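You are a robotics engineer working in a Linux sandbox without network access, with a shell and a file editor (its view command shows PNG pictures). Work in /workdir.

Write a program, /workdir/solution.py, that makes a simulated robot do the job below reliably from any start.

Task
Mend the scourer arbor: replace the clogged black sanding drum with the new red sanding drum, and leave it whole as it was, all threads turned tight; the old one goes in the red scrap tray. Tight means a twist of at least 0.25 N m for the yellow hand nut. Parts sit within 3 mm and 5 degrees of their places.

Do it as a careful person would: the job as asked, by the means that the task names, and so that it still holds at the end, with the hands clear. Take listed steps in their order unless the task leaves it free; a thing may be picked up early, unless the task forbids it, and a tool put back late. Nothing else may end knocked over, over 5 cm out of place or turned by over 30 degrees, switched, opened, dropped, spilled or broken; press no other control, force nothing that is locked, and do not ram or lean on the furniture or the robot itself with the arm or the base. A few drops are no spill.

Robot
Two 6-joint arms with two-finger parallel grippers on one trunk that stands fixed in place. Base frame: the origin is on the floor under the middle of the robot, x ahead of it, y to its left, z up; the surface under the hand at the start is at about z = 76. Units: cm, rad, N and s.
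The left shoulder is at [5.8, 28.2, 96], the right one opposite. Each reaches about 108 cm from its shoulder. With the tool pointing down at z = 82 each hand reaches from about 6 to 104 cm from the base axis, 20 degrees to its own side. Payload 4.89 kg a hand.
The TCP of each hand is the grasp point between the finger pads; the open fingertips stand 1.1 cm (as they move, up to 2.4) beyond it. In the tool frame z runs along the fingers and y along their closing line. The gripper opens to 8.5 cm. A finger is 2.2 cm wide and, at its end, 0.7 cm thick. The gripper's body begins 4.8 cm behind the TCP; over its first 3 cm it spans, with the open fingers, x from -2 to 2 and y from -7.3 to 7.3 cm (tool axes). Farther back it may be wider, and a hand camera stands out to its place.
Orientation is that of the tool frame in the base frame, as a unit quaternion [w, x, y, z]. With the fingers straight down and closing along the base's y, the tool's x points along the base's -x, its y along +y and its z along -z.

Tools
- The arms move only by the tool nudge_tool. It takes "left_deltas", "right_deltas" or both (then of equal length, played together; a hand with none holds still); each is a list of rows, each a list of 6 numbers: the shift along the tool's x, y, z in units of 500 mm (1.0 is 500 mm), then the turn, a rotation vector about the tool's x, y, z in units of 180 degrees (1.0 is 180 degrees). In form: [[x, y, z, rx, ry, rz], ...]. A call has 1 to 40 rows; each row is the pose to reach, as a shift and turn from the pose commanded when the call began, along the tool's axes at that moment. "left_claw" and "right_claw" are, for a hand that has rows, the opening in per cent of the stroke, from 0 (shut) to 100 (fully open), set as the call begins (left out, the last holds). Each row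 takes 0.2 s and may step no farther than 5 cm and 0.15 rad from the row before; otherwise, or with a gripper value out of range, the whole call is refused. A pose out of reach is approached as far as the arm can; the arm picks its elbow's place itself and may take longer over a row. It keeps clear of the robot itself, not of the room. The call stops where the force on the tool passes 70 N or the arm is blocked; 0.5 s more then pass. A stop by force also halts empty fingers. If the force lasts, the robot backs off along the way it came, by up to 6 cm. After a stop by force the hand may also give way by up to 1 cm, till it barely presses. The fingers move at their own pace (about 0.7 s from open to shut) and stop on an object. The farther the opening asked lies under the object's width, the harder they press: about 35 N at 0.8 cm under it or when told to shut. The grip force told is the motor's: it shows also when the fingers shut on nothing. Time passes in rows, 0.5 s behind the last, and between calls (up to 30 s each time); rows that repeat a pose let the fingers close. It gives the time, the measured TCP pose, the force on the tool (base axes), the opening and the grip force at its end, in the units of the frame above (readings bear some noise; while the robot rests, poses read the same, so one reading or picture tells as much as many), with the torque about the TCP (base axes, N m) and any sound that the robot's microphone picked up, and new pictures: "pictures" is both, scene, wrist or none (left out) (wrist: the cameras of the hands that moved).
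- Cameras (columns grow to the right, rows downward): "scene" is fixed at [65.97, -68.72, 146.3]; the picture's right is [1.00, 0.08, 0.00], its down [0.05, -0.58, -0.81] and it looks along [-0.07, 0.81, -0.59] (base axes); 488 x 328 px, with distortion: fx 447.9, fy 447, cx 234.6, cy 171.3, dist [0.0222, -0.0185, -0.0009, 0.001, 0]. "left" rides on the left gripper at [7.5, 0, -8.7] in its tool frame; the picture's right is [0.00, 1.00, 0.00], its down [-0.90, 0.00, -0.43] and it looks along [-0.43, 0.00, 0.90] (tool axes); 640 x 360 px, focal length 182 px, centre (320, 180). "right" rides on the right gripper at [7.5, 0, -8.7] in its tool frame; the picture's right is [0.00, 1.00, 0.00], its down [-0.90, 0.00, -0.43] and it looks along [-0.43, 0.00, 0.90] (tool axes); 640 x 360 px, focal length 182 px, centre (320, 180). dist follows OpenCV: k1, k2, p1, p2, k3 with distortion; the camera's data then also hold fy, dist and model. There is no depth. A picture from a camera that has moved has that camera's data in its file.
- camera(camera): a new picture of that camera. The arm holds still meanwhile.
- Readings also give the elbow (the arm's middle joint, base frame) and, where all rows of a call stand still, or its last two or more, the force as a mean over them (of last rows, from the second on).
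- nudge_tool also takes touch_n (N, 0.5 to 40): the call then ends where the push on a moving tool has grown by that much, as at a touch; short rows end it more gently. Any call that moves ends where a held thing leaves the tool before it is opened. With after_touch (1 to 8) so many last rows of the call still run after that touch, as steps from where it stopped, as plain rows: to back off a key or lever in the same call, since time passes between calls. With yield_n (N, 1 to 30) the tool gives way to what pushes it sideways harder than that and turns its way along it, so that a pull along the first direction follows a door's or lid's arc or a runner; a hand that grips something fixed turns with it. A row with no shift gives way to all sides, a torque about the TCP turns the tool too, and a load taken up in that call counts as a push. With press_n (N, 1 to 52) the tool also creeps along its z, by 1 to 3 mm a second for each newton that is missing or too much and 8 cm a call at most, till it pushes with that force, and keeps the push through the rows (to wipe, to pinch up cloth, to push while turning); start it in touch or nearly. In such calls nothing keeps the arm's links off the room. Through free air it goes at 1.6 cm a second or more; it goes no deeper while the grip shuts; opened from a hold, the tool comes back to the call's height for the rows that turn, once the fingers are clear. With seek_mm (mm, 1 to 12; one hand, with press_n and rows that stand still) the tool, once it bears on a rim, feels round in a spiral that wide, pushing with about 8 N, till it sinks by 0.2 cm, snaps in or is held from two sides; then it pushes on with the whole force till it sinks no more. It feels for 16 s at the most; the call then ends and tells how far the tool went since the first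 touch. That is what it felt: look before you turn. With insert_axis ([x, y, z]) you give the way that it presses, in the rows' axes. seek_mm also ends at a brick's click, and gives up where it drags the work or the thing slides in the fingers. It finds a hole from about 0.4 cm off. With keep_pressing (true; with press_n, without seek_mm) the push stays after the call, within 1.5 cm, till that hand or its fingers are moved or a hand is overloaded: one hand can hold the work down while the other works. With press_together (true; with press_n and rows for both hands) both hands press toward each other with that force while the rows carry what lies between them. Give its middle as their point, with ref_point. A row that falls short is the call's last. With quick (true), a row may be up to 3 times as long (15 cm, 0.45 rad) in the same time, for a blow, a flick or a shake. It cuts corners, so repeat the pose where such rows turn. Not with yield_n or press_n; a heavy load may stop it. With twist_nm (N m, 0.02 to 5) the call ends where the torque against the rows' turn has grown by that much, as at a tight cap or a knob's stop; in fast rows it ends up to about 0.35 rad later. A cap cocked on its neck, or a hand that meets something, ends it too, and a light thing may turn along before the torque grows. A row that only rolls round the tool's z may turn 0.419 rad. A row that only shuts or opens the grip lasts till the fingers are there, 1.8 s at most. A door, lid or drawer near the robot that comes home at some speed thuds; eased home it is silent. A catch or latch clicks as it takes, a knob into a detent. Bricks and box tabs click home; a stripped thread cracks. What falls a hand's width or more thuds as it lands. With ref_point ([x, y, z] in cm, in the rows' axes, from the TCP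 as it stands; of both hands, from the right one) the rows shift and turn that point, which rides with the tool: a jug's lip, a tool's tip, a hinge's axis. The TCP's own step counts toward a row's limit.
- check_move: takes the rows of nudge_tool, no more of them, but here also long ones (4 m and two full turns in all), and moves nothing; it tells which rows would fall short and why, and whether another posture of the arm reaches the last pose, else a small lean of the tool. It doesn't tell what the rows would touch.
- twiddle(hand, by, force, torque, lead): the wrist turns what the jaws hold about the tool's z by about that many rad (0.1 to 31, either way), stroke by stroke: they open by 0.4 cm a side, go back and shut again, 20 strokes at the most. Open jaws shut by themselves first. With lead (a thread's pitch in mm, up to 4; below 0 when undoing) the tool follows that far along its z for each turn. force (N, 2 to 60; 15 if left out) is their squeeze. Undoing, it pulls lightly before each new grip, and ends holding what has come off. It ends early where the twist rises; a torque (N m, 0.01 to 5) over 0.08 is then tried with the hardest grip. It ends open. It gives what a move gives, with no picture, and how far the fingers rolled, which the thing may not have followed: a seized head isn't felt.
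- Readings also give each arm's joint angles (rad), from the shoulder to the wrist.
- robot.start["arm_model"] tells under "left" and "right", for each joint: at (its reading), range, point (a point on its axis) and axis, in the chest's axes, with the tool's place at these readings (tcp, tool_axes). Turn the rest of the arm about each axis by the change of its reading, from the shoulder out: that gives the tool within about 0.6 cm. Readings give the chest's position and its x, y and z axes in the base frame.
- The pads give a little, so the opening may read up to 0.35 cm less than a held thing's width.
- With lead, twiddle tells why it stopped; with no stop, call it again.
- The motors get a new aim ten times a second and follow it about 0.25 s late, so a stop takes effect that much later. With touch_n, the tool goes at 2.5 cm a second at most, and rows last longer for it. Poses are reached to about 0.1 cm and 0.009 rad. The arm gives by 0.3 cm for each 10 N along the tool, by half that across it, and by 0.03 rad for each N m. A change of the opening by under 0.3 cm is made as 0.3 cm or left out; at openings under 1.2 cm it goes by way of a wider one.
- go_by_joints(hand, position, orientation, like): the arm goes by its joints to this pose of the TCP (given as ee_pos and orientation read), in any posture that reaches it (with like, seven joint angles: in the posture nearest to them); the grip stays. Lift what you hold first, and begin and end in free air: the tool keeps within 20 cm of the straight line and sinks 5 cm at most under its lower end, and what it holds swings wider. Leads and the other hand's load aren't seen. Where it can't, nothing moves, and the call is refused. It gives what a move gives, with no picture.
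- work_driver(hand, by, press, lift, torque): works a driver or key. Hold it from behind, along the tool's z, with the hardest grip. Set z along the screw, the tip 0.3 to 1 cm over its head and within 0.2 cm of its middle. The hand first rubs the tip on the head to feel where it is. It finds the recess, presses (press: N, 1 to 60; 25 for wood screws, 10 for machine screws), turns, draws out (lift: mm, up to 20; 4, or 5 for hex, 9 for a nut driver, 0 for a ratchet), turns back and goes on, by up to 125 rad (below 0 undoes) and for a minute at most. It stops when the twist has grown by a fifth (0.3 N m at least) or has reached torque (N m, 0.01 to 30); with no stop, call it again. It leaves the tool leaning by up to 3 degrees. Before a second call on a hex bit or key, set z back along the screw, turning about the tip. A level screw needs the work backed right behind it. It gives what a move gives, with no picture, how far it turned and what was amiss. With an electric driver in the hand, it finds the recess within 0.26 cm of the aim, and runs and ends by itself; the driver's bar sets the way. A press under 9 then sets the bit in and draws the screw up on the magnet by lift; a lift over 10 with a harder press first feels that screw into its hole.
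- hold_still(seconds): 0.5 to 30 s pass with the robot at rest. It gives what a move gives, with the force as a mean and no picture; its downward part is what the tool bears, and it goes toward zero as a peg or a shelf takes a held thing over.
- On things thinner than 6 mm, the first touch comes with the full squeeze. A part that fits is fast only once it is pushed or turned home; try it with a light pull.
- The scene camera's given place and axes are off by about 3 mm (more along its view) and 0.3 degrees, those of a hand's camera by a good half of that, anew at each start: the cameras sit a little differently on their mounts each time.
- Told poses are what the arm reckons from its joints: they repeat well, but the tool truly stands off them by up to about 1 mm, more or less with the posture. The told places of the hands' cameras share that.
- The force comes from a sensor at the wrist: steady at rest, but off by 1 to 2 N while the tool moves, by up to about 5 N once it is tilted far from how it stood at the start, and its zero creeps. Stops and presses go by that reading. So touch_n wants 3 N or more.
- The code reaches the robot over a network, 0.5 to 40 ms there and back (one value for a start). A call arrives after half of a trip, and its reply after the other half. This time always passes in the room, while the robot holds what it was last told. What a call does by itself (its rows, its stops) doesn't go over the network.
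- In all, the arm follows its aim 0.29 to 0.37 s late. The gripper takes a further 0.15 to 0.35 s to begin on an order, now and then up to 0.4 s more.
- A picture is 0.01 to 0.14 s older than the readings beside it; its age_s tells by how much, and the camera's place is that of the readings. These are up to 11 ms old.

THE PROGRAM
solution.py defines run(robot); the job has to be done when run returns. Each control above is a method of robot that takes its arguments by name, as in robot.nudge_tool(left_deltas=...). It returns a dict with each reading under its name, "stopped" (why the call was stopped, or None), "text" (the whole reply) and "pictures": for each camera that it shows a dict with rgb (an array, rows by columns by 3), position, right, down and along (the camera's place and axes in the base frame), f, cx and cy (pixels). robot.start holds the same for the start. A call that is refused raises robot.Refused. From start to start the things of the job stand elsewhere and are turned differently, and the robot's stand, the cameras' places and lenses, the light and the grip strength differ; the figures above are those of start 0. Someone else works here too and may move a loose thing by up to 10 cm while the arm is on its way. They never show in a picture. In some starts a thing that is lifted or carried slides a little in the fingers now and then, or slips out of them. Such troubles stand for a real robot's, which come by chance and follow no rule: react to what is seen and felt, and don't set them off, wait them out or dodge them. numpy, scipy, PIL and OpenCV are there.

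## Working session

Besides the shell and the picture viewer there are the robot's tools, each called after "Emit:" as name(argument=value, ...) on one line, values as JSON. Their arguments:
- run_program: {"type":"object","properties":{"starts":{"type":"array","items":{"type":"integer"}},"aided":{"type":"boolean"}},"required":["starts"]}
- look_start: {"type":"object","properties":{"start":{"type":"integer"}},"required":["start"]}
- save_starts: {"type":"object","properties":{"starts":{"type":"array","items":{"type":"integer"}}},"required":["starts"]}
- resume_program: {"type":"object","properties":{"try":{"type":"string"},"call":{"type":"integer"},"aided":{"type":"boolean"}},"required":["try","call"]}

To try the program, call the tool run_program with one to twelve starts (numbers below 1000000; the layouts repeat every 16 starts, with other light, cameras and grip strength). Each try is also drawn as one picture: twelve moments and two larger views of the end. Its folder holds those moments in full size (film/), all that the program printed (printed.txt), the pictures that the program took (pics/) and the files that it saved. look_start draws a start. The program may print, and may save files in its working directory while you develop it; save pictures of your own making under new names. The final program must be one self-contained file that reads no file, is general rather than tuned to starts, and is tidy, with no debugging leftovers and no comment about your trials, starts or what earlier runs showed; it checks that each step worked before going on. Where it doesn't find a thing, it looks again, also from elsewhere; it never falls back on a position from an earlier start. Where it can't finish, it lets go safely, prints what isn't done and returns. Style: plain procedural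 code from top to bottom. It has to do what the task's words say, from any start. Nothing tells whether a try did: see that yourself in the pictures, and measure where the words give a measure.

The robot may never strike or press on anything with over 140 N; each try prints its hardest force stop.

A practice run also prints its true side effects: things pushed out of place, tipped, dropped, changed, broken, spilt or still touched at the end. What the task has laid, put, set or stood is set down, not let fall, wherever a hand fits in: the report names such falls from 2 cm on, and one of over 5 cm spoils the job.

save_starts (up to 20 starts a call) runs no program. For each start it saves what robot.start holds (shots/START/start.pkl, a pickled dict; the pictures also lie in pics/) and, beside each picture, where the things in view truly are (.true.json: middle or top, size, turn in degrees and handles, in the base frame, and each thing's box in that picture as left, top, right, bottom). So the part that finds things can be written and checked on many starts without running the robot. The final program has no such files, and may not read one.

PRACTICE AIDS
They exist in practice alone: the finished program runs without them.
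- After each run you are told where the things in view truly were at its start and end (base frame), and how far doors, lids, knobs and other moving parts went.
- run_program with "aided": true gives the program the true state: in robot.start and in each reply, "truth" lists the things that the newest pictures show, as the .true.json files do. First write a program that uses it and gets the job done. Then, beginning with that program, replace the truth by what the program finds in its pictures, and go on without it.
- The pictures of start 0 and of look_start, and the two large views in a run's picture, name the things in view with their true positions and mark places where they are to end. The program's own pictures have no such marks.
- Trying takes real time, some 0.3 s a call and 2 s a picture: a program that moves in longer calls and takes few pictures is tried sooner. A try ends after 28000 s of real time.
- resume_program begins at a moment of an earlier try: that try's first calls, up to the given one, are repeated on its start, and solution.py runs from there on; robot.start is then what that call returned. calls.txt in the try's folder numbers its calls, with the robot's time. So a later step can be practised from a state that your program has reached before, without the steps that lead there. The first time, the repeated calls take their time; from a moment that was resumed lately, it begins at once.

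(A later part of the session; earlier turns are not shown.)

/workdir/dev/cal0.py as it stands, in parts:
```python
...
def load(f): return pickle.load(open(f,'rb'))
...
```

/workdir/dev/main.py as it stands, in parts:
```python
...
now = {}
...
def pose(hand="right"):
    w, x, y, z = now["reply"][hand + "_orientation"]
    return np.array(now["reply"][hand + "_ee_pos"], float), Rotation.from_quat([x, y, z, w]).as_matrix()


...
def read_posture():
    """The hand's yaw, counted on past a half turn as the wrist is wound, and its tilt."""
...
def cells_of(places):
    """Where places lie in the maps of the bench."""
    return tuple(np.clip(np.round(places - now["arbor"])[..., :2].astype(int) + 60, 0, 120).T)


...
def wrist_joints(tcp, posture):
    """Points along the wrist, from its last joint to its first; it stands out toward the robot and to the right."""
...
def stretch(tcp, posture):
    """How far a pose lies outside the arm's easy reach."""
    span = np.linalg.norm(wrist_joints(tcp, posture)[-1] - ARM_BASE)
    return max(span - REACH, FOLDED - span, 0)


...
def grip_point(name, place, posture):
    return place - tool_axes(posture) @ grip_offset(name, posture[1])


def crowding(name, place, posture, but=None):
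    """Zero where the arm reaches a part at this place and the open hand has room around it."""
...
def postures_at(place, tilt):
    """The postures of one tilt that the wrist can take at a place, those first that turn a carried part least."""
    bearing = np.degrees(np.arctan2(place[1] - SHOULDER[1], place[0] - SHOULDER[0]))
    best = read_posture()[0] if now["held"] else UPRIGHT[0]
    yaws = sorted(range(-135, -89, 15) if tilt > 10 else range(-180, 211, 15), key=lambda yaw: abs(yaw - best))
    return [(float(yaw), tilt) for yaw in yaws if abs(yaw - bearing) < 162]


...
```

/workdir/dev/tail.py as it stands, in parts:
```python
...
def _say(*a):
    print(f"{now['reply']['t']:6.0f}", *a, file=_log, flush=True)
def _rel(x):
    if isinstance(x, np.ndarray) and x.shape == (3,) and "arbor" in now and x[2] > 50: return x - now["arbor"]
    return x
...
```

Emit:
run_program(starts=[96,97,98,99,100,101,102,103,104,105,106,107])

```text
start 96: the program ran to its end; ended at 1045 s after 343 calls; force stops 0; side effects: none; picture: runs/031_start96/film.png
truly, at the start (base frame, cm): new red sanding drum middle [57.1, -12.9, 77.5], turned 39.0 degrees; arbor spacer middle [61.0, -1.0, 83.2], turned -90.0 degrees; blue sanding drum middle [61.0, -1.0, 85.0], turned -90.0 degrees; felt bob middle [61.0, -1.0, 88.4], turned -90.0 degrees; arbor flange middle [61.0, -1.0, 89.9], turned -90.0 degrees; yellow hand nut middle [61.0, -1.0, 91.3], turned -90.0 degrees; clogged black sanding drum middle [61.0, -1.0, 81.1], turned -90.0 degrees; red scrap tray top [51.0, 24.0, 76.4], turned -90.0 degrees; red scrap tray middle [51.0, 24.0, 77.5], turned -90.0 degrees
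truly, at the end (base frame, cm): new red sanding drum middle [61.0, -1.0, 81.1], turned 50.0 degrees; arbor spacer middle [61.0, -1.0, 83.2], turned -91.0 degrees; blue sanding drum middle [61.0, -1.0, 85.0], turned -92.0 degrees; felt bob middle [61.0, -1.0, 88.4], turned -89.0 degrees; arbor flange middle [61.0, -1.0, 89.9], turned -90.0 degrees; yellow hand nut middle [61.0, -1.0, 91.3], turned -46.0 degrees; clogged black sanding drum middle [50.9, 24.4, 77.9], turned -90.0 degrees; red scrap tray top [51.0, 24.0, 76.4], turned -90.0 degrees; low carton left flap middle [91.5, -11.5, 91.4], turned to 110.0 degrees (shut 0.0, open 150.0); low carton front flap middle [81.2, -26.0, 81.9], turned to -60.0 degrees (shut 0.0, open 150.0)
truly, parts that move: low carton left flap turns from 0 (shut) to 150 (open) degrees: 110 at the start, 110 to 110 on the way, 110 at the end; low carton front flap turns from 0 (shut) to 150 (open) degrees: -60 at the start, -60 to -60 on the way, -60 at the end; low carton right flap turns from 0 (shut) to 150 (open) degrees: 176 at the start, 176 to 176 on the way, 176 at the end; low carton back flap turns from 0 (shut) to 150 (open) degrees: 125 at the start, 125 to 125 on the way, 125 at the end
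Done: the arbor is whole, its nut bears 0.36 N m, and the old drum is in the tray.

start 97: the program ran to its end; ended at 1020 s after 332 calls; force stops 0; side effects: none; picture: runs/031_start97/film.png
truly, at the start (base frame, cm): new red sanding drum middle [64.6, -15.4, 77.5], turned 142.0 degrees; arbor spacer middle [76.0, 4.0, 83.2], turned -90.0 degrees; blue sanding drum middle [76.0, 4.0, 85.0], turned -90.0 degrees; felt bob middle [76.0, 4.0, 88.4], turned -90.0 degrees; arbor flange middle [76.0, 4.0, 89.9], turned -90.0 degrees; yellow hand nut middle [76.0, 4.0, 91.3], turned -90.0 degrees; clogged black sanding drum middle [76.0, 4.0, 81.1], turned -90.0 degrees; red scrap tray top [66.0, 29.0, 76.4], turned -90.0 degrees; red scrap tray middle [66.0, 29.0, 77.5], turned -90.0 degrees
truly, at the end (base frame, cm): new red sanding drum middle [76.0, 4.0, 81.1], turned 139.0 degrees; arbor spacer middle [76.0, 4.0, 83.2], turned -92.0 degrees; blue sanding drum middle [76.0, 4.0, 85.0], turned -90.0 degrees; felt bob middle [76.0, 4.0, 88.4], turned -90.0 degrees; arbor flange middle [76.0, 4.0, 89.9], turned -90.0 degrees; yellow hand nut middle [76.0, 4.0, 91.3], turned -64.0 degrees; clogged black sanding drum middle [66.8, 29.4, 77.9], turned -91.0 degrees; red scrap tray top [66.3, 28.9, 76.4], turned -90.0 degrees; low carton left flap middle [106.5, -6.5, 91.4], turned to 110.0 degrees (shut 0.0, open 150.0); low carton front flap middle [96.2, -21.0, 81.9], turned to -60.0 degrees (shut 0.0, open 150.0)
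truly, parts that move: low carton front flap turns from 0 (shut) to 150 (open) degrees: -60 at the start, -60 to -60 on the way, -60 at the end; low carton left flap turns from 0 (shut) to 150 (open) degrees: 110 at the start, 110 to 110 on the way, 110 at the end; low carton right flap turns from 0 (shut) to 150 (open) degrees: 176 at the start, 176 to 176 on the way, 176 at the end; low carton back flap turns from 0 (shut) to 150 (open) degrees: 125 at the start, 125 to 125 on the way, 125 at the end
Done: the arbor is whole, its nut bears 0.43 N m, and the old drum is in the tray.

start 98: the program ran to its end; ended at 993 s after 319 calls; force stops 0; side effects: none; picture: runs/031_start98/film.png
truly, at the start (base frame, cm): new red sanding drum middle [72.1, -14.5, 77.5], turned -123.0 degrees; blue sanding drum middle [66.0, -1.0, 85.0], turned -90.0 degrees; felt bob middle [66.0, -1.0, 88.4], turned -90.0 degrees; arbor flange middle [66.0, -1.0, 89.9], turned -90.0 degrees; yellow hand nut middle [66.0, -1.0, 91.3], turned -90.0 degrees; clogged black sanding drum middle [66.0, -1.0, 81.1], turned -90.0 degrees; red scrap tray top [56.0, 24.0, 76.4], turned -90.0 degrees; red scrap tray middle [56.0, 24.0, 77.5], turned -90.0 degrees
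truly, at the end (base frame, cm): new red sanding drum middle [66.0, -1.1, 81.1], turned -123.0 degrees; blue sanding drum middle [66.0, -1.0, 85.0], turned 72.0 degrees; felt bob middle [66.0, -1.0, 88.4], turned -98.0 degrees; arbor flange middle [66.0, -1.0, 89.9], turned -91.0 degrees; yellow hand nut middle [66.0, -1.0, 91.3], turned -65.0 degrees; clogged black sanding drum middle [55.9, 24.7, 77.9], turned -90.0 degrees; red scrap tray top [56.0, 24.0, 76.4], turned -90.0 degrees; low carton left flap middle [96.5, -11.5, 91.4], turned to 110.0 degrees (shut 0.0, open 150.0); low carton front flap middle [86.2, -26.0, 81.9], turned to -60.0 degrees (shut 0.0, open 150.0)
truly, parts that move: low carton left flap turns from 0 (shut) to 150 (open) degrees: 110 at the start, 110 to 110 on the way, 110 at the end; low carton front flap turns from 0 (shut) to 150 (open) degrees: -60 at the start, -60 to -60 on the way, -60 at the end; low carton right flap turns from 0 (shut) to 150 (open) degrees: 176 at the start, 176 to 176 on the way, 176 at the end; low carton back flap turns from 0 (shut) to 150 (open) degrees: 125 at the start, 125 to 125 on the way, 125 at the end
The blue drum: it slipped out of the fingers. Looking again.
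Done: the arbor is whole, its nut bears 0.42 N m, and the old drum is in the tray.

start 99: the program ran to its end; ended at 1072 s after 381 calls; force stops 0; side effects: none; picture: runs/031_start99/film.png
truly, at the start (base frame, cm): new red sanding drum middle [61.6, -23.6, 77.5], turned -95.0 degrees; blue sanding drum middle [56.0, -1.0, 85.0], turned -90.0 degrees; felt bob middle [56.0, -1.0, 88.4], turned -90.0 degrees; arbor flange middle [56.0, -1.0, 89.9], turned -90.0 degrees; yellow hand nut middle [56.0, -1.0, 91.3], turned -90.0 degrees; clogged black sanding drum middle [56.0, -1.0, 81.1], turned -90.0 degrees; red scrap tray top [46.0, 24.0, 76.4], turned -90.0 degrees; low carton front flap middle [76.2, -26.0, 81.9], turned to -60.0 degrees (shut 0.0, open 150.0); red scrap tray middle [46.0, 24.0, 77.5], turned -90.0 degrees; low carton left flap middle [86.5, -11.5, 91.4], turned to 110.0 degrees (shut 0.0, open 150.0); arbor leaflet middle [84.4, 12.7, 89.3], turned -51.0 degrees
truly, at the end (base frame, cm): new red sanding drum middle [56.0, -1.0, 81.1], turned -110.0 degrees; blue sanding drum middle [56.0, -1.0, 85.0], turned -98.0 degrees; felt bob middle [56.0, -1.0, 88.4], turned -100.0 degrees; arbor flange middle [56.0, -1.0, 89.9], turned -90.0 degrees; yellow hand nut middle [56.0, -1.0, 91.3], turned -64.0 degrees; clogged black sanding drum middle [46.4, 24.1, 77.9], turned -91.0 degrees; red scrap tray top [46.1, 24.0, 76.4], turned -90.0 degrees; low carton left flap middle [86.5, -11.5, 91.4], turned to 110.0 degrees (shut 0.0, open 150.0); low carton front flap middle [76.2, -26.0, 81.9], turned to -60.0 degrees (shut 0.0, open 150.0)
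truly, parts that move: low carton front flap turns from 0 (shut) to 150 (open) degrees: -60 at the start, -60 to -60 on the way, -60 at the end; low carton left flap turns from 0 (shut) to 150 (open) degrees: 110 at the start, 110 to 110 on the way, 110 at the end; low carton right flap turns from 0 (shut) to 150 (open) degrees: 176 at the start, 176 to 176 on the way, 176 at the end; low carton back flap turns from 0 (shut) to 150 (open) degrees: 125 at the start, 125 to 125 on the way, 125 at the end
The lower spacer: it is not where it was seen. Looking again.
Done: the arbor is whole, its nut bears 0.38 N m, and the old drum is in the tray.

start 100: the program ran to its end; ended at 1071 s after 352 calls; force stops 0; side effects: none; picture: runs/031_start100/film.png
truly, at the start (base frame, cm): new red sanding drum middle [71.3, -18.3, 77.5], turned -179.0 degrees; blue sanding drum middle [71.0, 4.0, 85.0], turned -90.0 degrees; felt bob middle [71.0, 4.0, 88.4], turned -90.0 degrees; arbor flange middle [71.0, 4.0, 89.9], turned -90.0 degrees; yellow hand nut middle [71.0, 4.0, 91.3], turned -90.0 degrees; clogged black sanding drum middle [71.0, 4.0, 81.1], turned -90.0 degrees; red scrap tray top [61.0, 29.0, 76.4], turned -90.0 degrees; red scrap tray middle [61.0, 29.0, 77.5], turned -90.0 degrees; tipped sole middle [64.7, -59.2, 86.7], turned -34.0 degrees; tipped sole middle [56.0, -63.4, 93.7], turned 129.0 degrees; tipped sole middle [55.6, -56.8, 83.4], turned 13.0 degrees
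truly, at the end (base frame, cm): new red sanding drum middle [71.0, 4.0, 81.1], turned -179.0 degrees; blue sanding drum middle [71.0, 4.0, 85.0], turned -179.0 degrees; felt bob middle [71.0, 4.0, 88.4], turned -95.0 degrees; arbor flange middle [71.0, 4.0, 89.9], turned -90.0 degrees; yellow hand nut middle [71.0, 4.0, 91.3], turned -65.0 degrees; clogged black sanding drum middle [61.1, 29.3, 77.9], turned -89.0 degrees; red scrap tray top [61.0, 29.0, 76.4], turned -90.0 degrees; low carton left flap middle [101.5, -6.5, 91.4], turned to 110.0 degrees (shut 0.0, open 150.0); low carton front flap middle [91.2, -21.0, 81.9], turned to -60.0 degrees (shut 0.0, open 150.0)
truly, parts that move: low carton left flap turns from 0 (shut) to 150 (open) degrees: 110 at the start, 110 to 110 on the way, 110 at the end; low carton front flap turns from 0 (shut) to 150 (open) degrees: -60 at the start, -60 to -60 on the way, -60 at the end; low carton right flap turns from 0 (shut) to 150 (open) degrees: 176 at the start, 176 to 176 on the way, 176 at the end; low carton back flap turns from 0 (shut) to 150 (open) degrees: 125 at the start, 125 to 125 on the way, 125 at the end
Done: the arbor is whole, its nut bears 0.58 N m, and the old drum is in the tray.

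start 101: the program ran to its end; ended at 796 s after 296 calls; force stops 0; side effects: none; picture: runs/031_start101/film.png
truly, at the start (base frame, cm): new red sanding drum middle [80.0, -17.2, 77.5], turned -88.0 degrees; blue sanding drum middle [76.0, -1.0, 85.0], turned -90.0 degrees; felt bob middle [76.0, -1.0, 88.4], turned -90.0 degrees; arbor flange middle [76.0, -1.0, 89.9], turned -90.0 degrees; yellow hand nut middle [76.0, -1.0, 91.3], turned -90.0 degrees; clogged black sanding drum middle [76.0, -1.0, 81.1], turned -90.0 degrees; red scrap tray top [66.0, 24.0, 76.4], turned -90.0 degrees; red scrap tray middle [66.0, 24.0, 77.5], turned -90.0 degrees
truly, at the end (base frame, cm): new red sanding drum middle [76.0, -1.0, 81.1], turned -90.0 degrees; arbor spacer middle [76.0, -1.0, 83.2], turned -99.0 degrees; blue sanding drum middle [81.8, 13.8, 77.2], turned -121.0 degrees; arbor spacer middle [72.9, -24.0, 76.6], turned -89.0 degrees; felt bob middle [62.9, -8.0, 77.0], turned -90.0 degrees; arbor flange middle [65.0, 9.0, 76.5], turned -90.0 degrees; yellow hand nut middle [70.1, -15.1, 76.9], turned -15.0 degrees; clogged black sanding drum middle [66.2, 24.1, 77.9], turned -89.0 degrees; red scrap tray top [66.1, 24.0, 76.4], turned -90.0 degrees; low carton left flap middle [106.5, -11.5, 91.4], turned to 110.0 degrees (shut 0.0, open 150.0); low carton front flap middle [96.2, -26.0, 81.9], turned to -60.0 degrees (shut 0.0, open 150.0)
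truly, parts that move: low carton front flap turns from 0 (shut) to 150 (open) degrees: -60 at the start, -60 to -60 on the way, -60 at the end; low carton left flap turns from 0 (shut) to 150 (open) degrees: 110 at the start, 110 to 110 on the way, 110 at the end; low carton right flap turns from 0 (shut) to 150 (open) degrees: 176 at the start, 176 to 176 on the way, 176 at the end; low carton back flap turns from 0 (shut) to 150 (open) degrees: 125 at the start, 125 to 125 on the way, 125 at the end
The blue drum: the fingers did not close on it. Looking again.
The blue drum: the arm fell short of its goal. Looking again.
The blue drum: the arm fell short of its goal. Looking again.
The blue drum: the arm fell short of its goal. Looking again.
The blue drum: the arm fell short of its goal. Looking again.
The blue drum: the arm fell short of its goal. Looking again.
The blue drum: the arm fell short of its goal. Looking again.
The blue drum: the arm fell short of its goal. Looking again.
The blue drum: the arm fell short of its goal. Looking again.
Stopped: the blue drum could not be brought to its place. Not done: fit the blue drum; fit the upper spacer; fit the felt bob; fit the flange; fit the nut; see that the old drum is in the tray.

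start 102: the program ran to its end; ended at 1045 s after 353 calls; force stops 0; side effects: none; picture: runs/031_start102/film.png
truly, at the start (base frame, cm): new red sanding drum middle [49.1, -14.9, 77.5], turned -171.0 degrees; blue sanding drum middle [61.0, -1.0, 85.0], turned -90.0 degrees; felt bob middle [61.0, -1.0, 88.4], turned -90.0 degrees; arbor flange middle [61.0, -1.0, 89.9], turned -90.0 degrees; yellow hand nut middle [61.0, -1.0, 91.3], turned -90.0 degrees; clogged black sanding drum middle [61.0, -1.0, 81.1], turned -90.0 degrees; red scrap tray top [51.0, 24.0, 76.4], turned -90.0 degrees; red scrap tray middle [51.0, 24.0, 77.5], turned -90.0 degrees
truly, at the end (base frame, cm): new red sanding drum middle [61.0, -1.0, 81.1], turned -171.0 degrees; blue sanding drum middle [61.0, -1.0, 85.0], turned -95.0 degrees; felt bob middle [61.0, -1.0, 88.4], turned -90.0 degrees; arbor flange middle [61.0, -1.0, 89.9], turned -90.0 degrees; yellow hand nut middle [61.0, -1.0, 91.3], turned -65.0 degrees; clogged black sanding drum middle [51.2, 24.1, 77.9], turned -91.0 degrees; red scrap tray top [51.1, 24.0, 76.4], turned -90.0 degrees; low carton left flap middle [91.5, -11.5, 91.4], turned to 110.0 degrees (shut 0.0, open 150.0); low carton front flap middle [81.2, -26.0, 81.9], turned to -60.0 degrees (shut 0.0, open 150.0)
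truly, parts that move: low carton left flap turns from 0 (shut) to 150 (open) degrees: 110 at the start, 110 to 110 on the way, 110 at the end; low carton front flap turns from 0 (shut) to 150 (open) degrees: -60 at the start, -60 to -60 on the way, -60 at the end; low carton right flap turns from 0 (shut) to 150 (open) degrees: 176 at the start, 176 to 176 on the way, 176 at the end; low carton back flap turns from 0 (shut) to 150 (open) degrees: 125 at the start, 125 to 125 on the way, 125 at the end
The blue drum: it slipped out of the fingers. Looking again.
Done: the arbor is whole, its nut bears 0.60 N m, and the old drum is in the tray.

start 103: the program ran to its end; ended at 1038 s after 344 calls; force stops 0; side effects: none; picture: runs/031_start103/film.png
truly, at the start (base frame, cm): new red sanding drum middle [47.8, -12.1, 77.5], turned -144.0 degrees; arbor spacer middle [61.0, 4.0, 83.2], turned -90.0 degrees; blue sanding drum middle [61.0, 4.0, 85.0], turned -90.0 degrees; felt bob middle [61.0, 4.0, 88.4], turned -90.0 degrees; arbor flange middle [61.0, 4.0, 89.9], turned -90.0 degrees; yellow hand nut middle [61.0, 4.0, 91.3], turned -90.0 degrees; clogged black sanding drum middle [61.0, 4.0, 81.1], turned -90.0 degrees; red scrap tray top [51.0, 29.0, 76.4], turned -90.0 degrees; red scrap tray middle [51.0, 29.0, 77.5], turned -90.0 degrees
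truly, at the end (base frame, cm): new red sanding drum middle [61.0, 4.0, 81.1], turned -143.0 degrees; arbor spacer middle [61.0, 4.0, 83.2], turned -94.0 degrees; blue sanding drum middle [61.0, 4.0, 85.0], turned -94.0 degrees; felt bob middle [61.0, 4.0, 88.4], turned -90.0 degrees; arbor flange middle [61.0, 4.0, 89.9], turned -90.0 degrees; yellow hand nut middle [61.0, 4.0, 91.3], turned -74.0 degrees; clogged black sanding drum middle [51.3, 29.4, 77.9], turned -90.0 degrees; red scrap tray top [51.1, 29.0, 76.4], turned -90.0 degrees; low carton left flap middle [91.5, -6.5, 91.4], turned to 110.0 degrees (shut 0.0, open 150.0); low carton front flap middle [81.2, -21.0, 81.9], turned to -60.0 degrees (shut 0.0, open 150.0)
truly, parts that move: low carton front flap turns from 0 (shut) to 150 (open) degrees: -60 at the start, -60 to -60 on the way, -60 at the end; low carton left flap turns from 0 (shut) to 150 (open) degrees: 110 at the start, 110 to 110 on the way, 110 at the end; low carton right flap turns from 0 (shut) to 150 (open) degrees: 176 at the start, 176 to 176 on the way, 176 at the end; low carton back flap turns from 0 (shut) to 150 (open) degrees: 125 at the start, 125 to 125 on the way, 125 at the end
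The nut: it is not where it was seen. Looking again.
Done: the arbor is whole, its nut bears 0.42 N m, and the old drum is in the tray.

start 104: the program ran to its end; ended at 1015 s after 324 calls; force stops 0; side effects: none; picture: runs/031_start104/film.png
truly, at the start (base frame, cm): new red sanding drum middle [60.2, -5.8, 77.5], turned -180.0 degrees; blue sanding drum middle [66.0, 4.0, 85.0], turned -90.0 degrees; felt bob middle [66.0, 4.0, 88.4], turned -90.0 degrees; arbor flange middle [66.0, 4.0, 89.9], turned -90.0 degrees; yellow hand nut middle [66.0, 4.0, 91.3], turned -90.0 degrees; clogged black sanding drum middle [66.0, 4.0, 81.1], turned -90.0 degrees; red scrap tray top [56.0, 29.0, 76.4], turned -90.0 degrees; red scrap tray middle [56.0, 29.0, 77.5], turned -90.0 degrees
truly, at the end (base frame, cm): new red sanding drum middle [66.0, 4.0, 81.1], turned -179.0 degrees; blue sanding drum middle [66.0, 4.0, 85.0], turned -90.0 degrees; felt bob middle [66.0, 4.0, 88.4], turned -90.0 degrees; arbor flange middle [66.0, 4.0, 89.9], turned -90.0 degrees; yellow hand nut middle [66.0, 4.0, 91.3], turned -62.0 degrees; clogged black sanding drum middle [56.0, 29.6, 77.9], turned -90.0 degrees; red scrap tray top [56.0, 29.0, 76.4], turned -90.0 degrees; low carton left flap middle [96.5, -6.5, 91.4], turned to 110.0 degrees (shut 0.0, open 150.0); low carton front flap middle [86.2, -21.0, 81.9], turned to -60.0 degrees (shut 0.0, open 150.0); arbor leaflet middle [93.1, 15.3, 89.3], turned -47.0 degrees
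truly, parts that move: low carton left flap turns from 0 (shut) to 150 (open) degrees: 110 at the start, 110 to 110 on the way, 110 at the end; low carton front flap turns from 0 (shut) to 150 (open) degrees: -60 at the start, -60 to -60 on the way, -60 at the end; low carton right flap turns from 0 (shut) to 150 (open) degrees: 176 at the start, 176 to 176 on the way, 176 at the end
Done: the arbor is whole, its nut bears 0.38 N m, and the old drum is in the tray.

start 105: the program ran to its end; ended at 993 s after 339 calls; force stops 0; side effects: none; picture: runs/031_start105/film.png
truly, at the start (base frame, cm): new red sanding drum middle [66.0, -17.2, 77.5], turned 111.0 degrees; blue sanding drum middle [61.0, -1.0, 85.0], turned -90.0 degrees; felt bob middle [61.0, -1.0, 88.4], turned -90.0 degrees; arbor flange middle [61.0, -1.0, 89.9], turned -90.0 degrees; yellow hand nut middle [61.0, -1.0, 91.3], turned -90.0 degrees; clogged black sanding drum middle [61.0, -1.0, 81.1], turned -90.0 degrees; red scrap tray top [51.0, 24.0, 76.4], turned -90.0 degrees; red scrap tray middle [51.0, 24.0, 77.5], turned -90.0 degrees
truly, at the end (base frame, cm): new red sanding drum middle [61.0, -1.1, 81.1], turned 111.0 degrees; blue sanding drum middle [61.0, -1.0, 85.0], turned -91.0 degrees; felt bob middle [61.0, -1.0, 88.4], turned -98.0 degrees; arbor flange middle [61.0, -1.0, 89.9], turned -90.0 degrees; yellow hand nut middle [61.0, -1.0, 91.3], turned -65.0 degrees; clogged black sanding drum middle [51.9, 24.1, 77.9], turned -91.0 degrees; red scrap tray top [51.4, 23.9, 76.4], turned -90.0 degrees; low carton left flap middle [91.5, -11.5, 91.4], turned to 110.0 degrees (shut 0.0, open 150.0); low carton front flap middle [81.2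, -26.0, 81.9], turned to -60.0 degrees (shut 0.0, open 150.0)
truly, parts that move: low carton left flap turns from 0 (shut) to 150 (open) degrees: 110 at the start, 110 to 110 on the way, 110 at the end; low carton front flap turns from 0 (shut) to 150 (open) degrees: -60 at the start, -60 to -60 on the way, -60 at the end; low carton right flap turns from 0 (shut) to 150 (open) degrees: 176 at the start, 176 to 176 on the way, 176 at the end; low carton back flap turns from 0 (shut) to 150 (open) degrees: 125 at the start, 125 to 125 on the way, 125 at the end
Done: the arbor is whole, its nut bears 0.69 N m, and the old drum is in the tray.

start 106: the program ran to its end; ended at 1085 s after 370 calls; force stops 0; side effects: none; picture: runs/031_start106/film.png
truly, at the start (base frame, cm): new red sanding drum middle [60.8, -23.7, 77.5], turned -155.0 degrees; blue sanding drum middle [66.0, -1.0, 85.0], turned -90.0 degrees; felt bob middle [66.0, -1.0, 88.4], turned -90.0 degrees; arbor flange middle [66.0, -1.0, 89.9], turned -90.0 degrees; yellow hand nut middle [66.0, -1.0, 91.3], turned -90.0 degrees; clogged black sanding drum middle [66.0, -1.0, 81.1], turned -90.0 degrees; red scrap tray top [56.0, 24.0, 76.4], turned -90.0 degrees; red scrap tray middle [56.0, 24.0, 77.5], turned -90.0 degrees; low carton front flap middle [86.2, -26.0, 81.9], turned to -60.0 degrees (shut 0.0, open 150.0)
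truly, at the end (base frame, cm): new red sanding drum middle [66.0, -1.0, 81.1], turned -156.0 degrees; blue sanding drum middle [66.0, -1.0, 85.0], turned -88.0 degrees; felt bob middle [66.0, -1.0, 88.4], turned -88.0 degrees; arbor flange middle [66.0, -1.0, 89.9], turned -90.0 degrees; yellow hand nut middle [66.0, -1.0, 91.3], turned -42.0 degrees; clogged black sanding drum middle [56.6, 24.2, 77.9], turned -94.0 degrees; red scrap tray top [56.3, 23.9, 76.4], turned -90.0 degrees; low carton left flap middle [96.5, -11.5, 91.4], turned to 110.0 degrees (shut 0.0, open 150.0); low carton front flap middle [86.2, -26.0, 81.9], turned to -60.0 degrees (shut 0.0, open 150.0); arbor leaflet middle [92.9, 11.5, 89.3], turned -46.0 degrees
truly, parts that move: low carton front flap turns from 0 (shut) to 150 (open) degrees: -60 at the start, -60 to -60 on the way, -60 at the end; low carton left flap turns from 0 (shut) to 150 (open) degrees: 110 at the start, 110 to 110 on the way, 110 at the end; low carton right flap turns from 0 (shut) to 150 (open) degrees: 176 at the start, 176 to 176 on the way, 176 at the end; low carton back flap turns from 0 (shut) to 150 (open) degrees: 125 at the start, 125 to 125 on the way, 125 at the end
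The flange: it slipped out of the fingers. Looking again.
Done: the arbor is whole, its nut bears 0.41 N m, and the old drum is in the tray.

start 107: the program ran to its end; ended at 1055 s after 354 calls; force stops 0; side effects: none; picture: runs/031_start107/film.png
truly, at the start (base frame, cm): new red sanding drum middle [46.0, -23.6, 77.5], turned 18.0 degrees; blue sanding drum middle [56.0, -1.0, 85.0], turned -90.0 degrees; felt bob middle [56.0, -1.0, 88.4], turned -90.0 degrees; arbor flange middle [56.0, -1.0, 89.9], turned -90.0 degrees; yellow hand nut middle [56.0, -1.0, 91.3], turned -90.0 degrees; clogged black sanding drum middle [56.0, -1.0, 81.1], turned -90.0 degrees; red scrap tray top [46.0, 24.0, 76.4], turned -90.0 degrees; red scrap tray middle [46.0, 24.0, 77.5], turned -90.0 degrees; low carton front flap middle [76.2, -26.0, 81.9], turned to -60.0 degrees (shut 0.0, open 150.0); low carton left flap middle [86.5, -11.5, 91.4], turned to 110.0 degrees (shut 0.0, open 150.0)
truly, at the end (base frame, cm): new red sanding drum middle [56.0, -1.0, 81.1], turned 18.0 degrees; blue sanding drum middle [56.0, -1.0, 85.0], turned -88.0 degrees; felt bob middle [56.0, -1.0, 88.4], turned -88.0 degrees; arbor flange middle [56.0, -1.0, 89.9], turned -91.0 degrees; yellow hand nut middle [56.0, -1.0, 91.3], turned -76.0 degrees; clogged black sanding drum middle [46.3, 24.1, 77.9], turned -89.0 degrees; red scrap tray top [46.1, 24.0, 76.4], turned -90.0 degrees; low carton left flap middle [86.5, -11.5, 91.4], turned to 110.0 degrees (shut 0.0, open 150.0); low carton front flap middle [76.2, -26.0, 81.9], turned to -60.0 degrees (shut 0.0, open 150.0)
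truly, parts that move: low carton front flap turns from 0 (shut) to 150 (open) degrees: -60 at the start, -60 to -60 on the way, -60 at the end; low carton left flap turns from 0 (shut) to 150 (open) degrees: 110 at the start, 110 to 110 on the way, 110 at the end; low carton right flap turns from 0 (shut) to 150 (open) degrees: 176 at the start, 176 to 176 on the way, 176 at the end; low carton back flap turns from 0 (shut) to 150 (open) degrees: 125 at the start, 125 to 125 on the way, 125 at the end
The upper spacer: it slipped out of the fingers. Looking again.
Done: the arbor is whole, its nut bears 0.45 N m, and the old drum is in the tray.
```

View /workdir/runs/031_start101/film.png

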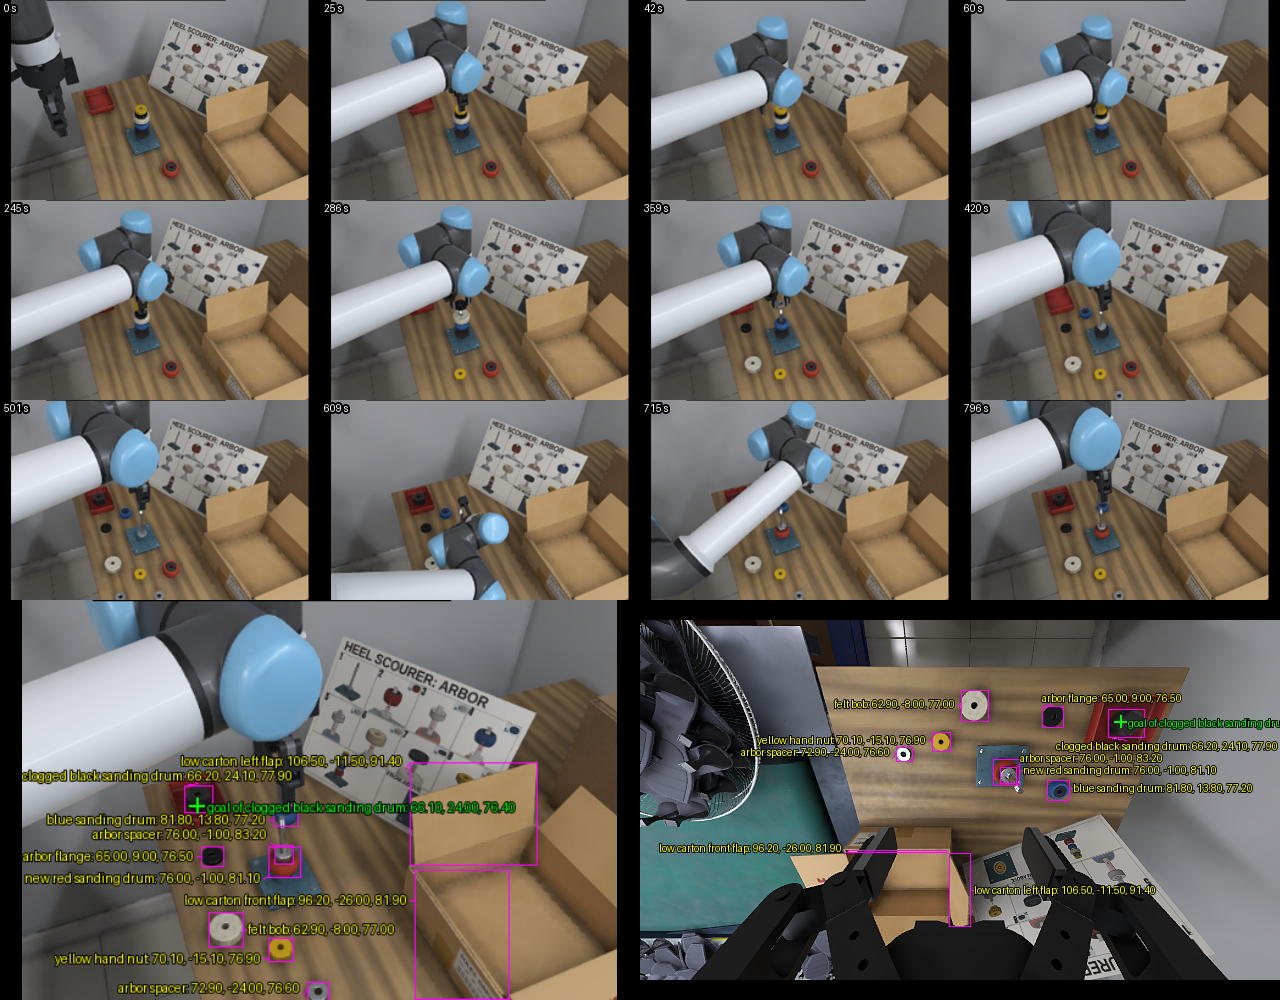

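```bash
cd /workdir && ls runs/031_start101 runs/031_start101/pics | head -20; wc -l runs/031_start101/calls.txt; sed -n 225,300p runs/031_start101/calls.txt | cut -c1-230
```

```text
runs/031_start101:
calls.txt
film
film.png
pics
printed.txt
solution.py

runs/031_start101/pics:
000_left.json
000_left.png
000_right.json
000_right.png
000_scene.json
000_scene.png
003_right.json
003_right.png
006_right.json
006_right.png
008_right.json
296 runs/031_start101/calls.txt
225 642.2 s nudge_tool
226 644.2 s hold_still
227 645.9 s nudge_tool
228 649.5 s nudge_tool
229 651.3 s nudge_tool
230 651.3 s camera
231 654.6 s nudge_tool
232 654.6 s camera
233 659.2 s nudge_tool
234 661.8 s nudge_tool
235 663.8 s hold_still
236 665.0 s nudge_tool
237 668.9 s nudge_tool
238 668.9 s camera
239 672.4 s nudge_tool
240 672.4 s camera
241 676.9 s nudge_tool
242 679.5 s nudge_tool
243 681.5 s hold_still
244 682.7 s nudge_tool
245 686.6 s nudge_tool
246 686.6 s camera
247 689.9 s nudge_tool
248 689.9 s camera
249 694.4 s nudge_tool
250 697.1 s nudge_tool
251 699.1 s hold_still
252 700.3 s nudge_tool
253 704.1 s nudge_tool
254 704.1 s camera
255 707.6 s nudge_tool
256 707.6 s camera
257 712.3 s nudge_tool
258 714.9 s nudge_tool
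259 716.9 s hold_still
260 718.2 s nudge_tool
261 722.0 s nudge_tool
262 722.0 s camera
263 725.5 s nudge_tool
264 725.5 s camera
265 730.0 s nudge_tool
266 732.4 s nudge_tool
267 734.5 s hold_still
268 735.7 s nudge_tool
269 739.3 s nudge_tool
270 739.3 s camera
271 742.8 s nudge_tool
272 742.8 s camera
273 747.4 s nudge_tool
274 750.0 s nudge_tool
275 752.0 s hold_still
276 753.2 s nudge_tool
277 757.1 s nudge_tool
278 757.1 s camera
279 760.4 s nudge_tool
280 760.4 s camera
281 764.9 s nudge_tool
282 767.3 s nudge_tool
283 769.4 s hold_still
284 770.6 s nudge_tool
285 774.2 s nudge_tool
286 774.3 s camera
287 777.5 s nudge_tool
288 777.6 s camera
289 782.2 s nudge_tool
290 784.9 s nudge_tool
291 786.9 s hold_still
292 788.2 s nudge_tool
293 792.0 s nudge_tool
294 792.0 s camera
295 794.1 s hold_still
296 795.7 s nudge_tool
```

```bash
cd /workdir && cat dev/kin.py; cat dev/mkresume.py; cat dev/tr.sh
cat > dev/tail2.py <<'E'

_follow = follow
def follow(stops, step):
    try:
        _follow(stops, step)
    except Trouble as t:
        _say("   follow trouble", t, [(np.round(_rel(np.array(p, float)), 1), q, round(stretch(p, q), 1)) for p, q in stops], "at", _rel(pose()[0]), read_posture(), now["reply"]["right_joint angles"], now["reply"]["text"][:300].replace("\n", " | "))
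        raise
E
cat dev/main.py dev/tail.py dev/tail2.py > solution.py
```

```text
import pickle,numpy as np,sys
from scipy.spatial.transform import Rotation as Rot
from scipy.optimize import least_squares
sys.path.insert(0,'dev')
from lib0 import tool
M=pickle.load(open('shots/0/start.pkl','rb'))['arm_model']['right']
def fk(q):
    R=np.eye(3);t=np.zeros(3);pts=[]
    for a,p,ax,qq in zip(M['at'],M['point'],M['axis'],q):
        p=np.array(p);pts.append(R@p+t)
        Rj=Rot.from_rotvec(np.array(ax)*(qq-a)).as_matrix()
        t=t+R@(p-Rj@p);R=R@Rj
    return R@np.array(M['tcp'])+t+[0,0,96],R@np.array(M['tool_axes']).T,np.array(pts)+[0,0,96]
def ik(p,R,q):
    def f(q):
        pp,RR,_=fk(q);return np.r_[pp-p,30*Rot.from_matrix(RR@R.T).as_rotvec()]
    s=least_squares(f,q);return s.x,np.linalg.norm(s.fun)
if __name__=='__main__':
  for P in ((46,-1,96),(76,4,98),(76,4,82),(30,-30,78),(30,12,78),(85,-30,78),(86,12,78),(66,29,80)):
    print(P)
    for h in (0,20,40,60,90,120,150):
        q=np.array(M['at'])
        for a in np.linspace(0,1,8): q,e=ik(np.array(P)*a+np.array([52,-20,111])*(1-a),tool((h-180)*a,-45*a),q)
        pts=fk(q)[2]
        print('   h',h,np.round(q[[0,1,3,4,5,6]],2),round(e,2),'w1',np.round(pts[4]),'wc',np.round(pts[6]))
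import sys,pickle,numpy as np
saved=pickle.load(open(sys.argv[1],'rb'))['now']
keep={k:saved[k] for k in ('wood','mount','rod','places','tried','tray','tray yaw','held','fitted','scrapped','twist','arbor')}
np.set_printoptions(precision=6)
print(f'''

# ---- development only: go on from a saved state
def run(robot):
    array = np.array; float32 = np.float32
    now.clear(); now.update({keep!r}, robot=robot, reply=robot.start, shunned=[])
    call("hold_still", seconds=0.5)
    map_bench()
    steps = [(f"fit the {{name}}", name, put_on, is_on) for name in {sys.argv[2].split(",")!r}]
    try:
        while steps:
            work_on(*steps[0][1:]); steps.pop(0)
        print("Done")
    except (Failed, Trouble, robot.Refused) as reason:
        print("Stopped", reason)
''')
#!/bin/bash
# usage: tr.sh run from to
awk -v a=$2 -v b=$3 '$1>=a && $1<=b' runs/$1/trace.txt | grep -v "find_on_rod" | sed 's/stopped in row [0-9]* (right hand)://; s/the force on the tool changed.*/TOUCH/; s/tray \[[^]]*\] //; s/array//g; s/call nudge_tool//; s/  */ /g' | cut -c1-${4:-220}
```

Emit:
run_program(starts=[101])

```text
start 101: the program ran to its end; ended at 1005 s after 338 calls; force stops 0; side effects: none; picture: runs/032_start101/film.png
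truly, at the start (base frame, cm): new red sanding drum middle [80.0, -17.2, 77.5], turned -88.0 degrees; blue sanding drum middle [76.0, -1.0, 85.0], turned -90.0 degrees; felt bob middle [76.0, -1.0, 88.4], turned -90.0 degrees; arbor flange middle [76.0, -1.0, 89.9], turned -90.0 degrees; yellow hand nut middle [76.0, -1.0, 91.3], turned -90.0 degrees; clogged black sanding drum middle [76.0, -1.0, 81.1], turned -90.0 degrees; red scrap tray top [66.0, 24.0, 76.4], turned -90.0 degrees; red scrap tray middle [66.0, 24.0, 77.5], turned -90.0 degrees
truly, at the end (base frame, cm): new red sanding drum middle [76.0, -1.0, 81.1], turned -87.0 degrees; blue sanding drum middle [76.0, -1.0, 85.0], turned -89.0 degrees; felt bob middle [76.0, -1.0, 88.4], turned -89.0 degrees; arbor flange middle [76.0, -1.0, 89.9], turned -90.0 degrees; yellow hand nut middle [76.0, -1.0, 91.3], turned -65.0 degrees; clogged black sanding drum middle [66.3, 24.1, 77.9], turned -89.0 degrees; red scrap tray top [66.1, 24.0, 76.4], turned -90.0 degrees; low carton left flap middle [106.5, -11.5, 91.4], turned to 110.0 degrees (shut 0.0, open 150.0); low carton front flap middle [96.2, -26.0, 81.9], turned to -60.0 degrees (shut 0.0, open 150.0)
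truly, parts that move: low carton front flap turns from 0 (shut) to 150 (open) degrees: -60 at the start, -60 to -60 on the way, -60 at the end; low carton left flap turns from 0 (shut) to 150 (open) degrees: 110 at the start, 110 to 110 on the way, 110 at the end; low carton right flap turns from 0 (shut) to 150 (open) degrees: 176 at the start, 176 to 176 on the way, 176 at the end; low carton back flap turns from 0 (shut) to 150 (open) degrees: 125 at the start, 125 to 125 on the way, 125 at the end
The felt bob: it is not where it was seen. Looking again.
Done: the arbor is whole, its nut bears 0.37 N m, and the old drum is in the tray.
```

```bash
cd /workdir && cp dev/main.py solution.py && cat > dev/t101.py <<'E'
import sys,pickle,glob,numpy as np,importlib.util
spec=importlib.util.spec_from_file_location('m',sys.argv[1] if len(sys.argv)>1 else 'dev/main.py'); m=importlib.util.module_from_spec(spec); spec.loader.exec_module(m)
sys.path.insert(0,'dev')
import kin
np.set_printoptions(precision=2,suppress=True,linewidth=200)
d=pickle.load(open(sorted(glob.glob('runs/032_start101/p*.pkl'))[-1],'rb'))
now=m.now; now.update(d['now']); A=now['arbor']; print(A)
P=lambda x,y: np.array([x,y,A[2]])
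now['places']={'blue drum':P(81.8,13.8),'upper spacer':P(72.9,-24),'felt bob':P(62.9,-8),'flange':P(65,9),'nut':P(70.1,-15.1),'old drum':P(66.2,24.1)}
now['held']=None
pl=now['places']['blue drum']; print('beyond',now['beyond'][m.cells_of(pl)])
rows=[]
for tilt in (0.,-25.,45.):
    for po in m.postures_at(pl,tilt):
        tcp=m.grip_point('blue drum',pl,po)
        rows.append((m.crowding('blue drum',pl,po),po,[round(float(np.linalg.norm(m.wrist_joints(tcp+m.UP*h,po)[-1]-m.ARM_BASE)),1) for h in (0,10,19.3,25,30)]))
for r in sorted(rows)[:40]: print(r)
E
python3 dev/t101.py; python3 - <<'E'
import json
for k in (230,232,238,240,248,256):
    j=json.load(open(f'/workdir/runs/031_start101/pics/{k}_right.json')); print(k,j['position'],j['along'])
E
```

```text
[75.95 -1.09 75.91]
beyond -9.0
(np.float64(616.4775620709062), (120.0, -25.0), [82.8, 84.0, 86.2, 88.0, 89.8])
(np.float64(708.6625905568028), (-120.0, 0.0), [83.4, 84.8, 87.1, 88.9, 90.8])
(np.float64(708.6625905568028), (-105.0, 0.0), [83.4, 84.8, 87.1, 88.9, 90.8])
(np.float64(708.6625905568028), (-90.0, 0.0), [83.4, 84.8, 87.1, 88.9, 90.8])
(np.float64(708.6625905568028), (-75.0, 0.0), [83.4, 84.8, 87.1, 88.9, 90.8])
(np.float64(708.6625905568028), (-60.0, 0.0), [83.4, 84.8, 87.1, 88.9, 90.8])
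(np.float64(708.6625905568028), (-45.0, 0.0), [83.4, 84.8, 87.1, 88.9, 90.8])
(np.float64(708.6625905568028), (-30.0, 0.0), [83.4, 84.8, 87.1, 88.9, 90.8])
(np.float64(708.6625905568028), (-15.0, 0.0), [83.4, 84.8, 87.1, 88.9, 90.8])
(np.float64(708.6625905568028), (0.0, 0.0), [83.4, 84.8, 87.1, 88.9, 90.8])
(np.float64(708.6625905568028), (15.0, 0.0), [83.4, 84.8, 87.1, 88.9, 90.8])
(np.float64(708.6625905568028), (30.0, 0.0), [83.4, 84.8, 87.1, 88.9, 90.8])
(np.float64(708.6625905568028), (45.0, 0.0), [83.4, 84.8, 87.1, 88.9, 90.8])
(np.float64(708.6625905568028), (60.0, 0.0), [83.4, 84.8, 87.1, 88.9, 90.8])
(np.float64(708.6625905568028), (75.0, 0.0), [83.4, 84.8, 87.1, 88.9, 90.8])
(np.float64(708.6625905568028), (90.0, 0.0), [83.4, 84.8, 87.1, 88.9, 90.8])
(np.float64(708.6625905568028), (105.0, 0.0), [83.4, 84.8, 87.1, 88.9, 90.8])
(np.float64(708.6625905568028), (120.0, 0.0), [83.4, 84.8, 87.1, 88.9, 90.8])
(np.float64(708.7025905568028), (135.0, 0.0), [83.4, 84.8, 87.1, 88.9, 90.8])
(np.float64(708.8425905568027), (150.0, 0.0), [83.4, 84.8, 87.1, 88.9, 90.8])
(np.float64(708.9625905568028), (165.0, 0.0), [83.4, 84.8, 87.1, 88.9, 90.8])
(np.float64(709.2225905568027), (180.0, 0.0), [83.4, 84.8, 87.1, 88.9, 90.8])
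(np.float64(832.1699488199797), (-60.0, -25.0), [85.1, 86.2, 88.3, 90.1, 91.8])
(np.float64(928.1035971537901), (135.0, -25.0), [85.7, 87.0, 89.3, 91.1, 92.9])
(np.float64(1000.0), (0.0, -25.0), [75.5, 76.3, 78.1, 79.8, 81.6])
(np.float64(1000.0), (15.0, -25.0), [74.2, 74.9, 76.8, 78.4, 80.2])
(np.float64(1000.0), (30.0, -25.0), [73.5, 74.2, 76.1, 77.7, 79.5])
(np.float64(1010.2104835751192), (-15.0, -25.0), [77.4, 78.2, 80.1, 81.8, 83.5])
(np.float64(1025.6339476139617), (45.0, -25.0), [73.5, 74.2, 76.1, 77.8, 79.5])
(np.float64(1042.452735144613), (-90.0, 45.0), [74.2, 74.4, 75.8, 77.3, 78.8])
(np.float64(1071.6372894228423), (75.0, -25.0), [75.5, 76.4, 78.3, 80.1, 81.9])
(np.float64(1075.2625205709887), (60.0, -25.0), [74.1, 74.9, 76.9, 78.6, 80.3])
(np.float64(1082.1912561236932), (90.0, -25.0), [77.4, 78.5, 80.5, 82.2, 84.1])
(np.float64(1098.1681606769432), (-120.0, 45.0), [69.4, 69.2, 70.2, 71.5, 72.9])
(np.float64(1105.0815837790817), (-105.0, 45.0), [71.3, 71.3, 72.5, 73.8, 75.3])
(np.float64(1126.1711451754736), (-75.0, -25.0), [87.9, 89.1, 91.3, 93.0, 94.8])
(np.float64(1226.364601102966), (150.0, -25.0), [88.6, 90.0, 92.2, 94.0, 95.8])
(np.float64(1254.923704309381), (-30.0, -25.0), [79.7, 80.6, 82.5, 84.2, 86.0])
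(np.float64(1316.008147386563), (105.0, -25.0), [79.9, 81.0, 83.2, 84.9, 86.8])
(np.float64(1393.9154509950044), (-90.0, -25.0), [90.4, 91.8, 93.9, 95.7, 97.5])
230 [75.77, -3.12, 106.95] [0.0056, 0.3365, -0.9417]
232 [75.7, -2.99, 106.94] [0.0057, 0.3367, -0.9416]Traceback (most recent call last):
  File "<stdin>", line 3, in <module>
FileNotFoundError: [Errno 2] No such file or directory: '/workdir/runs/031_start101/pics/238_right.json'
```

```bash
cd /workdir && cat dev/test_park.py; ls dev; python3 - <<'E'
import pickle,numpy as np
for k in (0,5):
    s=pickle.load(open(f'shots/{k}/start.pkl','rb'))
    for h in ('left','right'):
        M=s['arm_model'][h]
        print(h,{a:np.round(b,2).tolist() for a,b in M.items()})
    break
E
```

```text
import sys,glob,pickle,time,numpy as np,cv2
sys.path.insert(0,'dev'); import main as M; from crops import *
for run in sys.argv[1:]:
    s=list(surveys(run))
    if not s: continue
    d=load(s[0][2]); M.now['shunned']=[]
    M.move=lambda *a:None; M.look=lambda: M.analyse(d)
    M.map_bench()
    v=M.hide_fingers(M.analyse(d)); M.now['overview']=v; A=M.now['arbor']
    M.note_tray(v); M.now['places']={}; M.now['on rod']=None
    M.find_parts(v,'new drum')
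    out=[]; t0=time.time()
    def sp(nm,t):
        try: return M.parking_spot(nm,t)
        except M.Trouble: return None,None
    for nm in M.KEPT:
        p,y=sp(nm,[M.PARTS[nm]['posture'][1]])
        if p is None: out.append(None); continue
        M.now['places'][nm]=p; out.append((p-A)[:2].round().astype(int).tolist()+([int(y)] if y!=-90 else []))
    free=[M.free_yaw(nm,p,[M.PARTS[nm]['posture'][1]]) is not None for nm,p in M.now['places'].items()]
    nd=M.now['places'].pop('new drum'); t1=time.time()-t0
    f=lambda r:None if r[0] is None else ((r[0]-A)[:2].round().astype(int).tolist(),r[1])
    print(run[5:],A[:2].round().astype(int),(nd-A)[:2].round().astype(int),str(out).replace(', ',','),''.join('.' if x else 'X' for x in free),round(t1,1),'7th',f(sp('new drum',{0.0,45.0})),f(sp('new drum',{-25.0,45.0})), 'flip',f(sp('nut',{0.0,*M.QUARTER_TURN})),round(time.time()-t0,1))
cal0.py
col.py
col2.py
crops.py
feat_far.py
geo.py
handgeo.py
inject.py
inject_nut.py
kin.py
last.py
lib0.py
lib1.py
main.py
main_v1.py
main_v2.py
main_v3.py
main_v4.py
main_v5.py
main_v6.py
mkresume.py
mont.py
ortho.py
probe.py
resume.py
showmaps.py
stat_aim.py
stat_face.py
stat_moves.py
stat_thread.py
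stat_tight.py
strip_tail.py
study_carton.py
t1.py
t101.py
t2.py
t3.py
t4.py
t5.py
t6.py
t7.py
t_bad.py
tail.py
tail2.py
test_askew.py
test_far.py
test_hand.py
test_loose.py
test_park.py
test_rod.py
test_vis.py
tr.sh
vis0.pyTraceback (most recent call last):
  File "<stdin>", line 6, in <module>
    return _wrapfunc(a, 'round', decimals=decimals, out=out)
    return _wrapit(obj, method, *args, **kwds)
    result = getattr(arr, method)(*args, **kwds)
numpy._core._exceptions._UFuncOutputCastingError: Cannot cast ufunc 'multiply' output from dtype('float64') to dtype('bool') with casting rule 'same_kind'
```

```bash
cd /workdir && ls runs/031_start101/film runs/031_start101/pics | tr '\n' ' '; grep -n "WRIST_RADIUS" dev/main_v*.py | head
```

```text
runs/031_start101/film: 00_0s.png 01_25s.png 02_42s.png 03_60s.png 04_245s.png 05_286s.png 06_359s.png 07_420s.png 08_501s.png 09_609s.png 10_715s.png 11_796s.png  runs/031_start101/pics: 000_left.json 000_left.png 000_right.json 000_right.png 000_scene.json 000_scene.png 003_right.json 003_right.png 006_right.json 006_right.png 008_right.json 008_right.png 018_right.json 018_right.png 021_right.json 021_right.png 023_right.json 023_right.png 026_right.json 026_right.png 028_right.json 028_right.png 031_right.json 031_right.png 034_right.json 034_right.png 037_right.json 037_right.png 040_right.json 040_right.png 042_right.json 042_right.png 059_right.json 059_right.png 068_right.json 068_right.png 071_right.json 071_right.png 080_right.json 080_right.png 088_right.json 088_right.png 090_right.json 090_right.png 099_right.json 099_right.png 107_right.json 107_right.png 109_right.json 109_right.png 118_right.json 118_right.png 126_right.json 126_right.png 128_right.json 128_right.png 137_right.json 137_right.png 145_right.json 145_right.png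 148_right.json 148_right.png 157_right.json 157_right.png 164_right.json 164_right.png 166_right.json 166_right.png 175_right.json 175_right.png 177_right.json 177_right.png 185_right.json 185_right.png 187_right.json 187_right.png 190_right.json 190_right.png 195_right.json 195_right.png 197_right.json 197_right.png 199_right.json 199_right.png 201_right.json 201_right.png 203_right.json 203_right.png 213_right.json 213_right.png 215_right.json 215_right.png 219_right.json 219_right.png 224_right.json 224_right.png 226_right.json 226_right.png 228_right.json 228_right.png 230_right.json 230_right.png 232_right.json 232_right.png 241_right.json 241_right.png 243_right.json 243_right.png 245_right.json 245_right.png 259_right.json 259_right.png 261_right.json 261_right.png 267_right.json 267_right.png 269_right.json 269_right.png 276_right.json 276_right.png 278_right.json 278_right.png 284_right.json 284_right.png 286_right.json 286_right.png 293_right.json 293_right.png 295_right.json 295_right.png 301_right.json 301_right.png 303_right.json 303_right.png 310_right.json 310_right.png 312_right.json 312_right.png 318_right.json 318_right.png 320_right.json 320_right.png 326_right.json 326_right.png dev/main_v3.py:20:WRIST_RADIUS = 8.5
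dev/main_v3.py:214:    tops[distance(joints, now["arbor"]) < WRIST_RADIUS + 2] = ROD
dev/main_v3.py:215:    return (now["arbor"][2] + tops + WRIST_RADIUS - joints[:, 2]).max()
dev/main_v4.py:20:WRIST_RADIUS = 8.5
dev/main_v4.py:232:    tops[distance(joints, now["arbor"]) < WRIST_RADIUS + 2] = ROD
dev/main_v4.py:233:    return (now["arbor"][2] + tops + WRIST_RADIUS - joints[:, 2]).max()
dev/main_v5.py:20:WRIST_RADIUS = 8.5
dev/main_v5.py:232:    tops[distance(joints, now["arbor"]) < WRIST_RADIUS + 2] = ROD
dev/main_v5.py:233:    return (now["arbor"][2] + tops + WRIST_RADIUS - joints[:, 2]).max()
dev/main_v6.py:20:WRIST_RADIUS = 8.5
```

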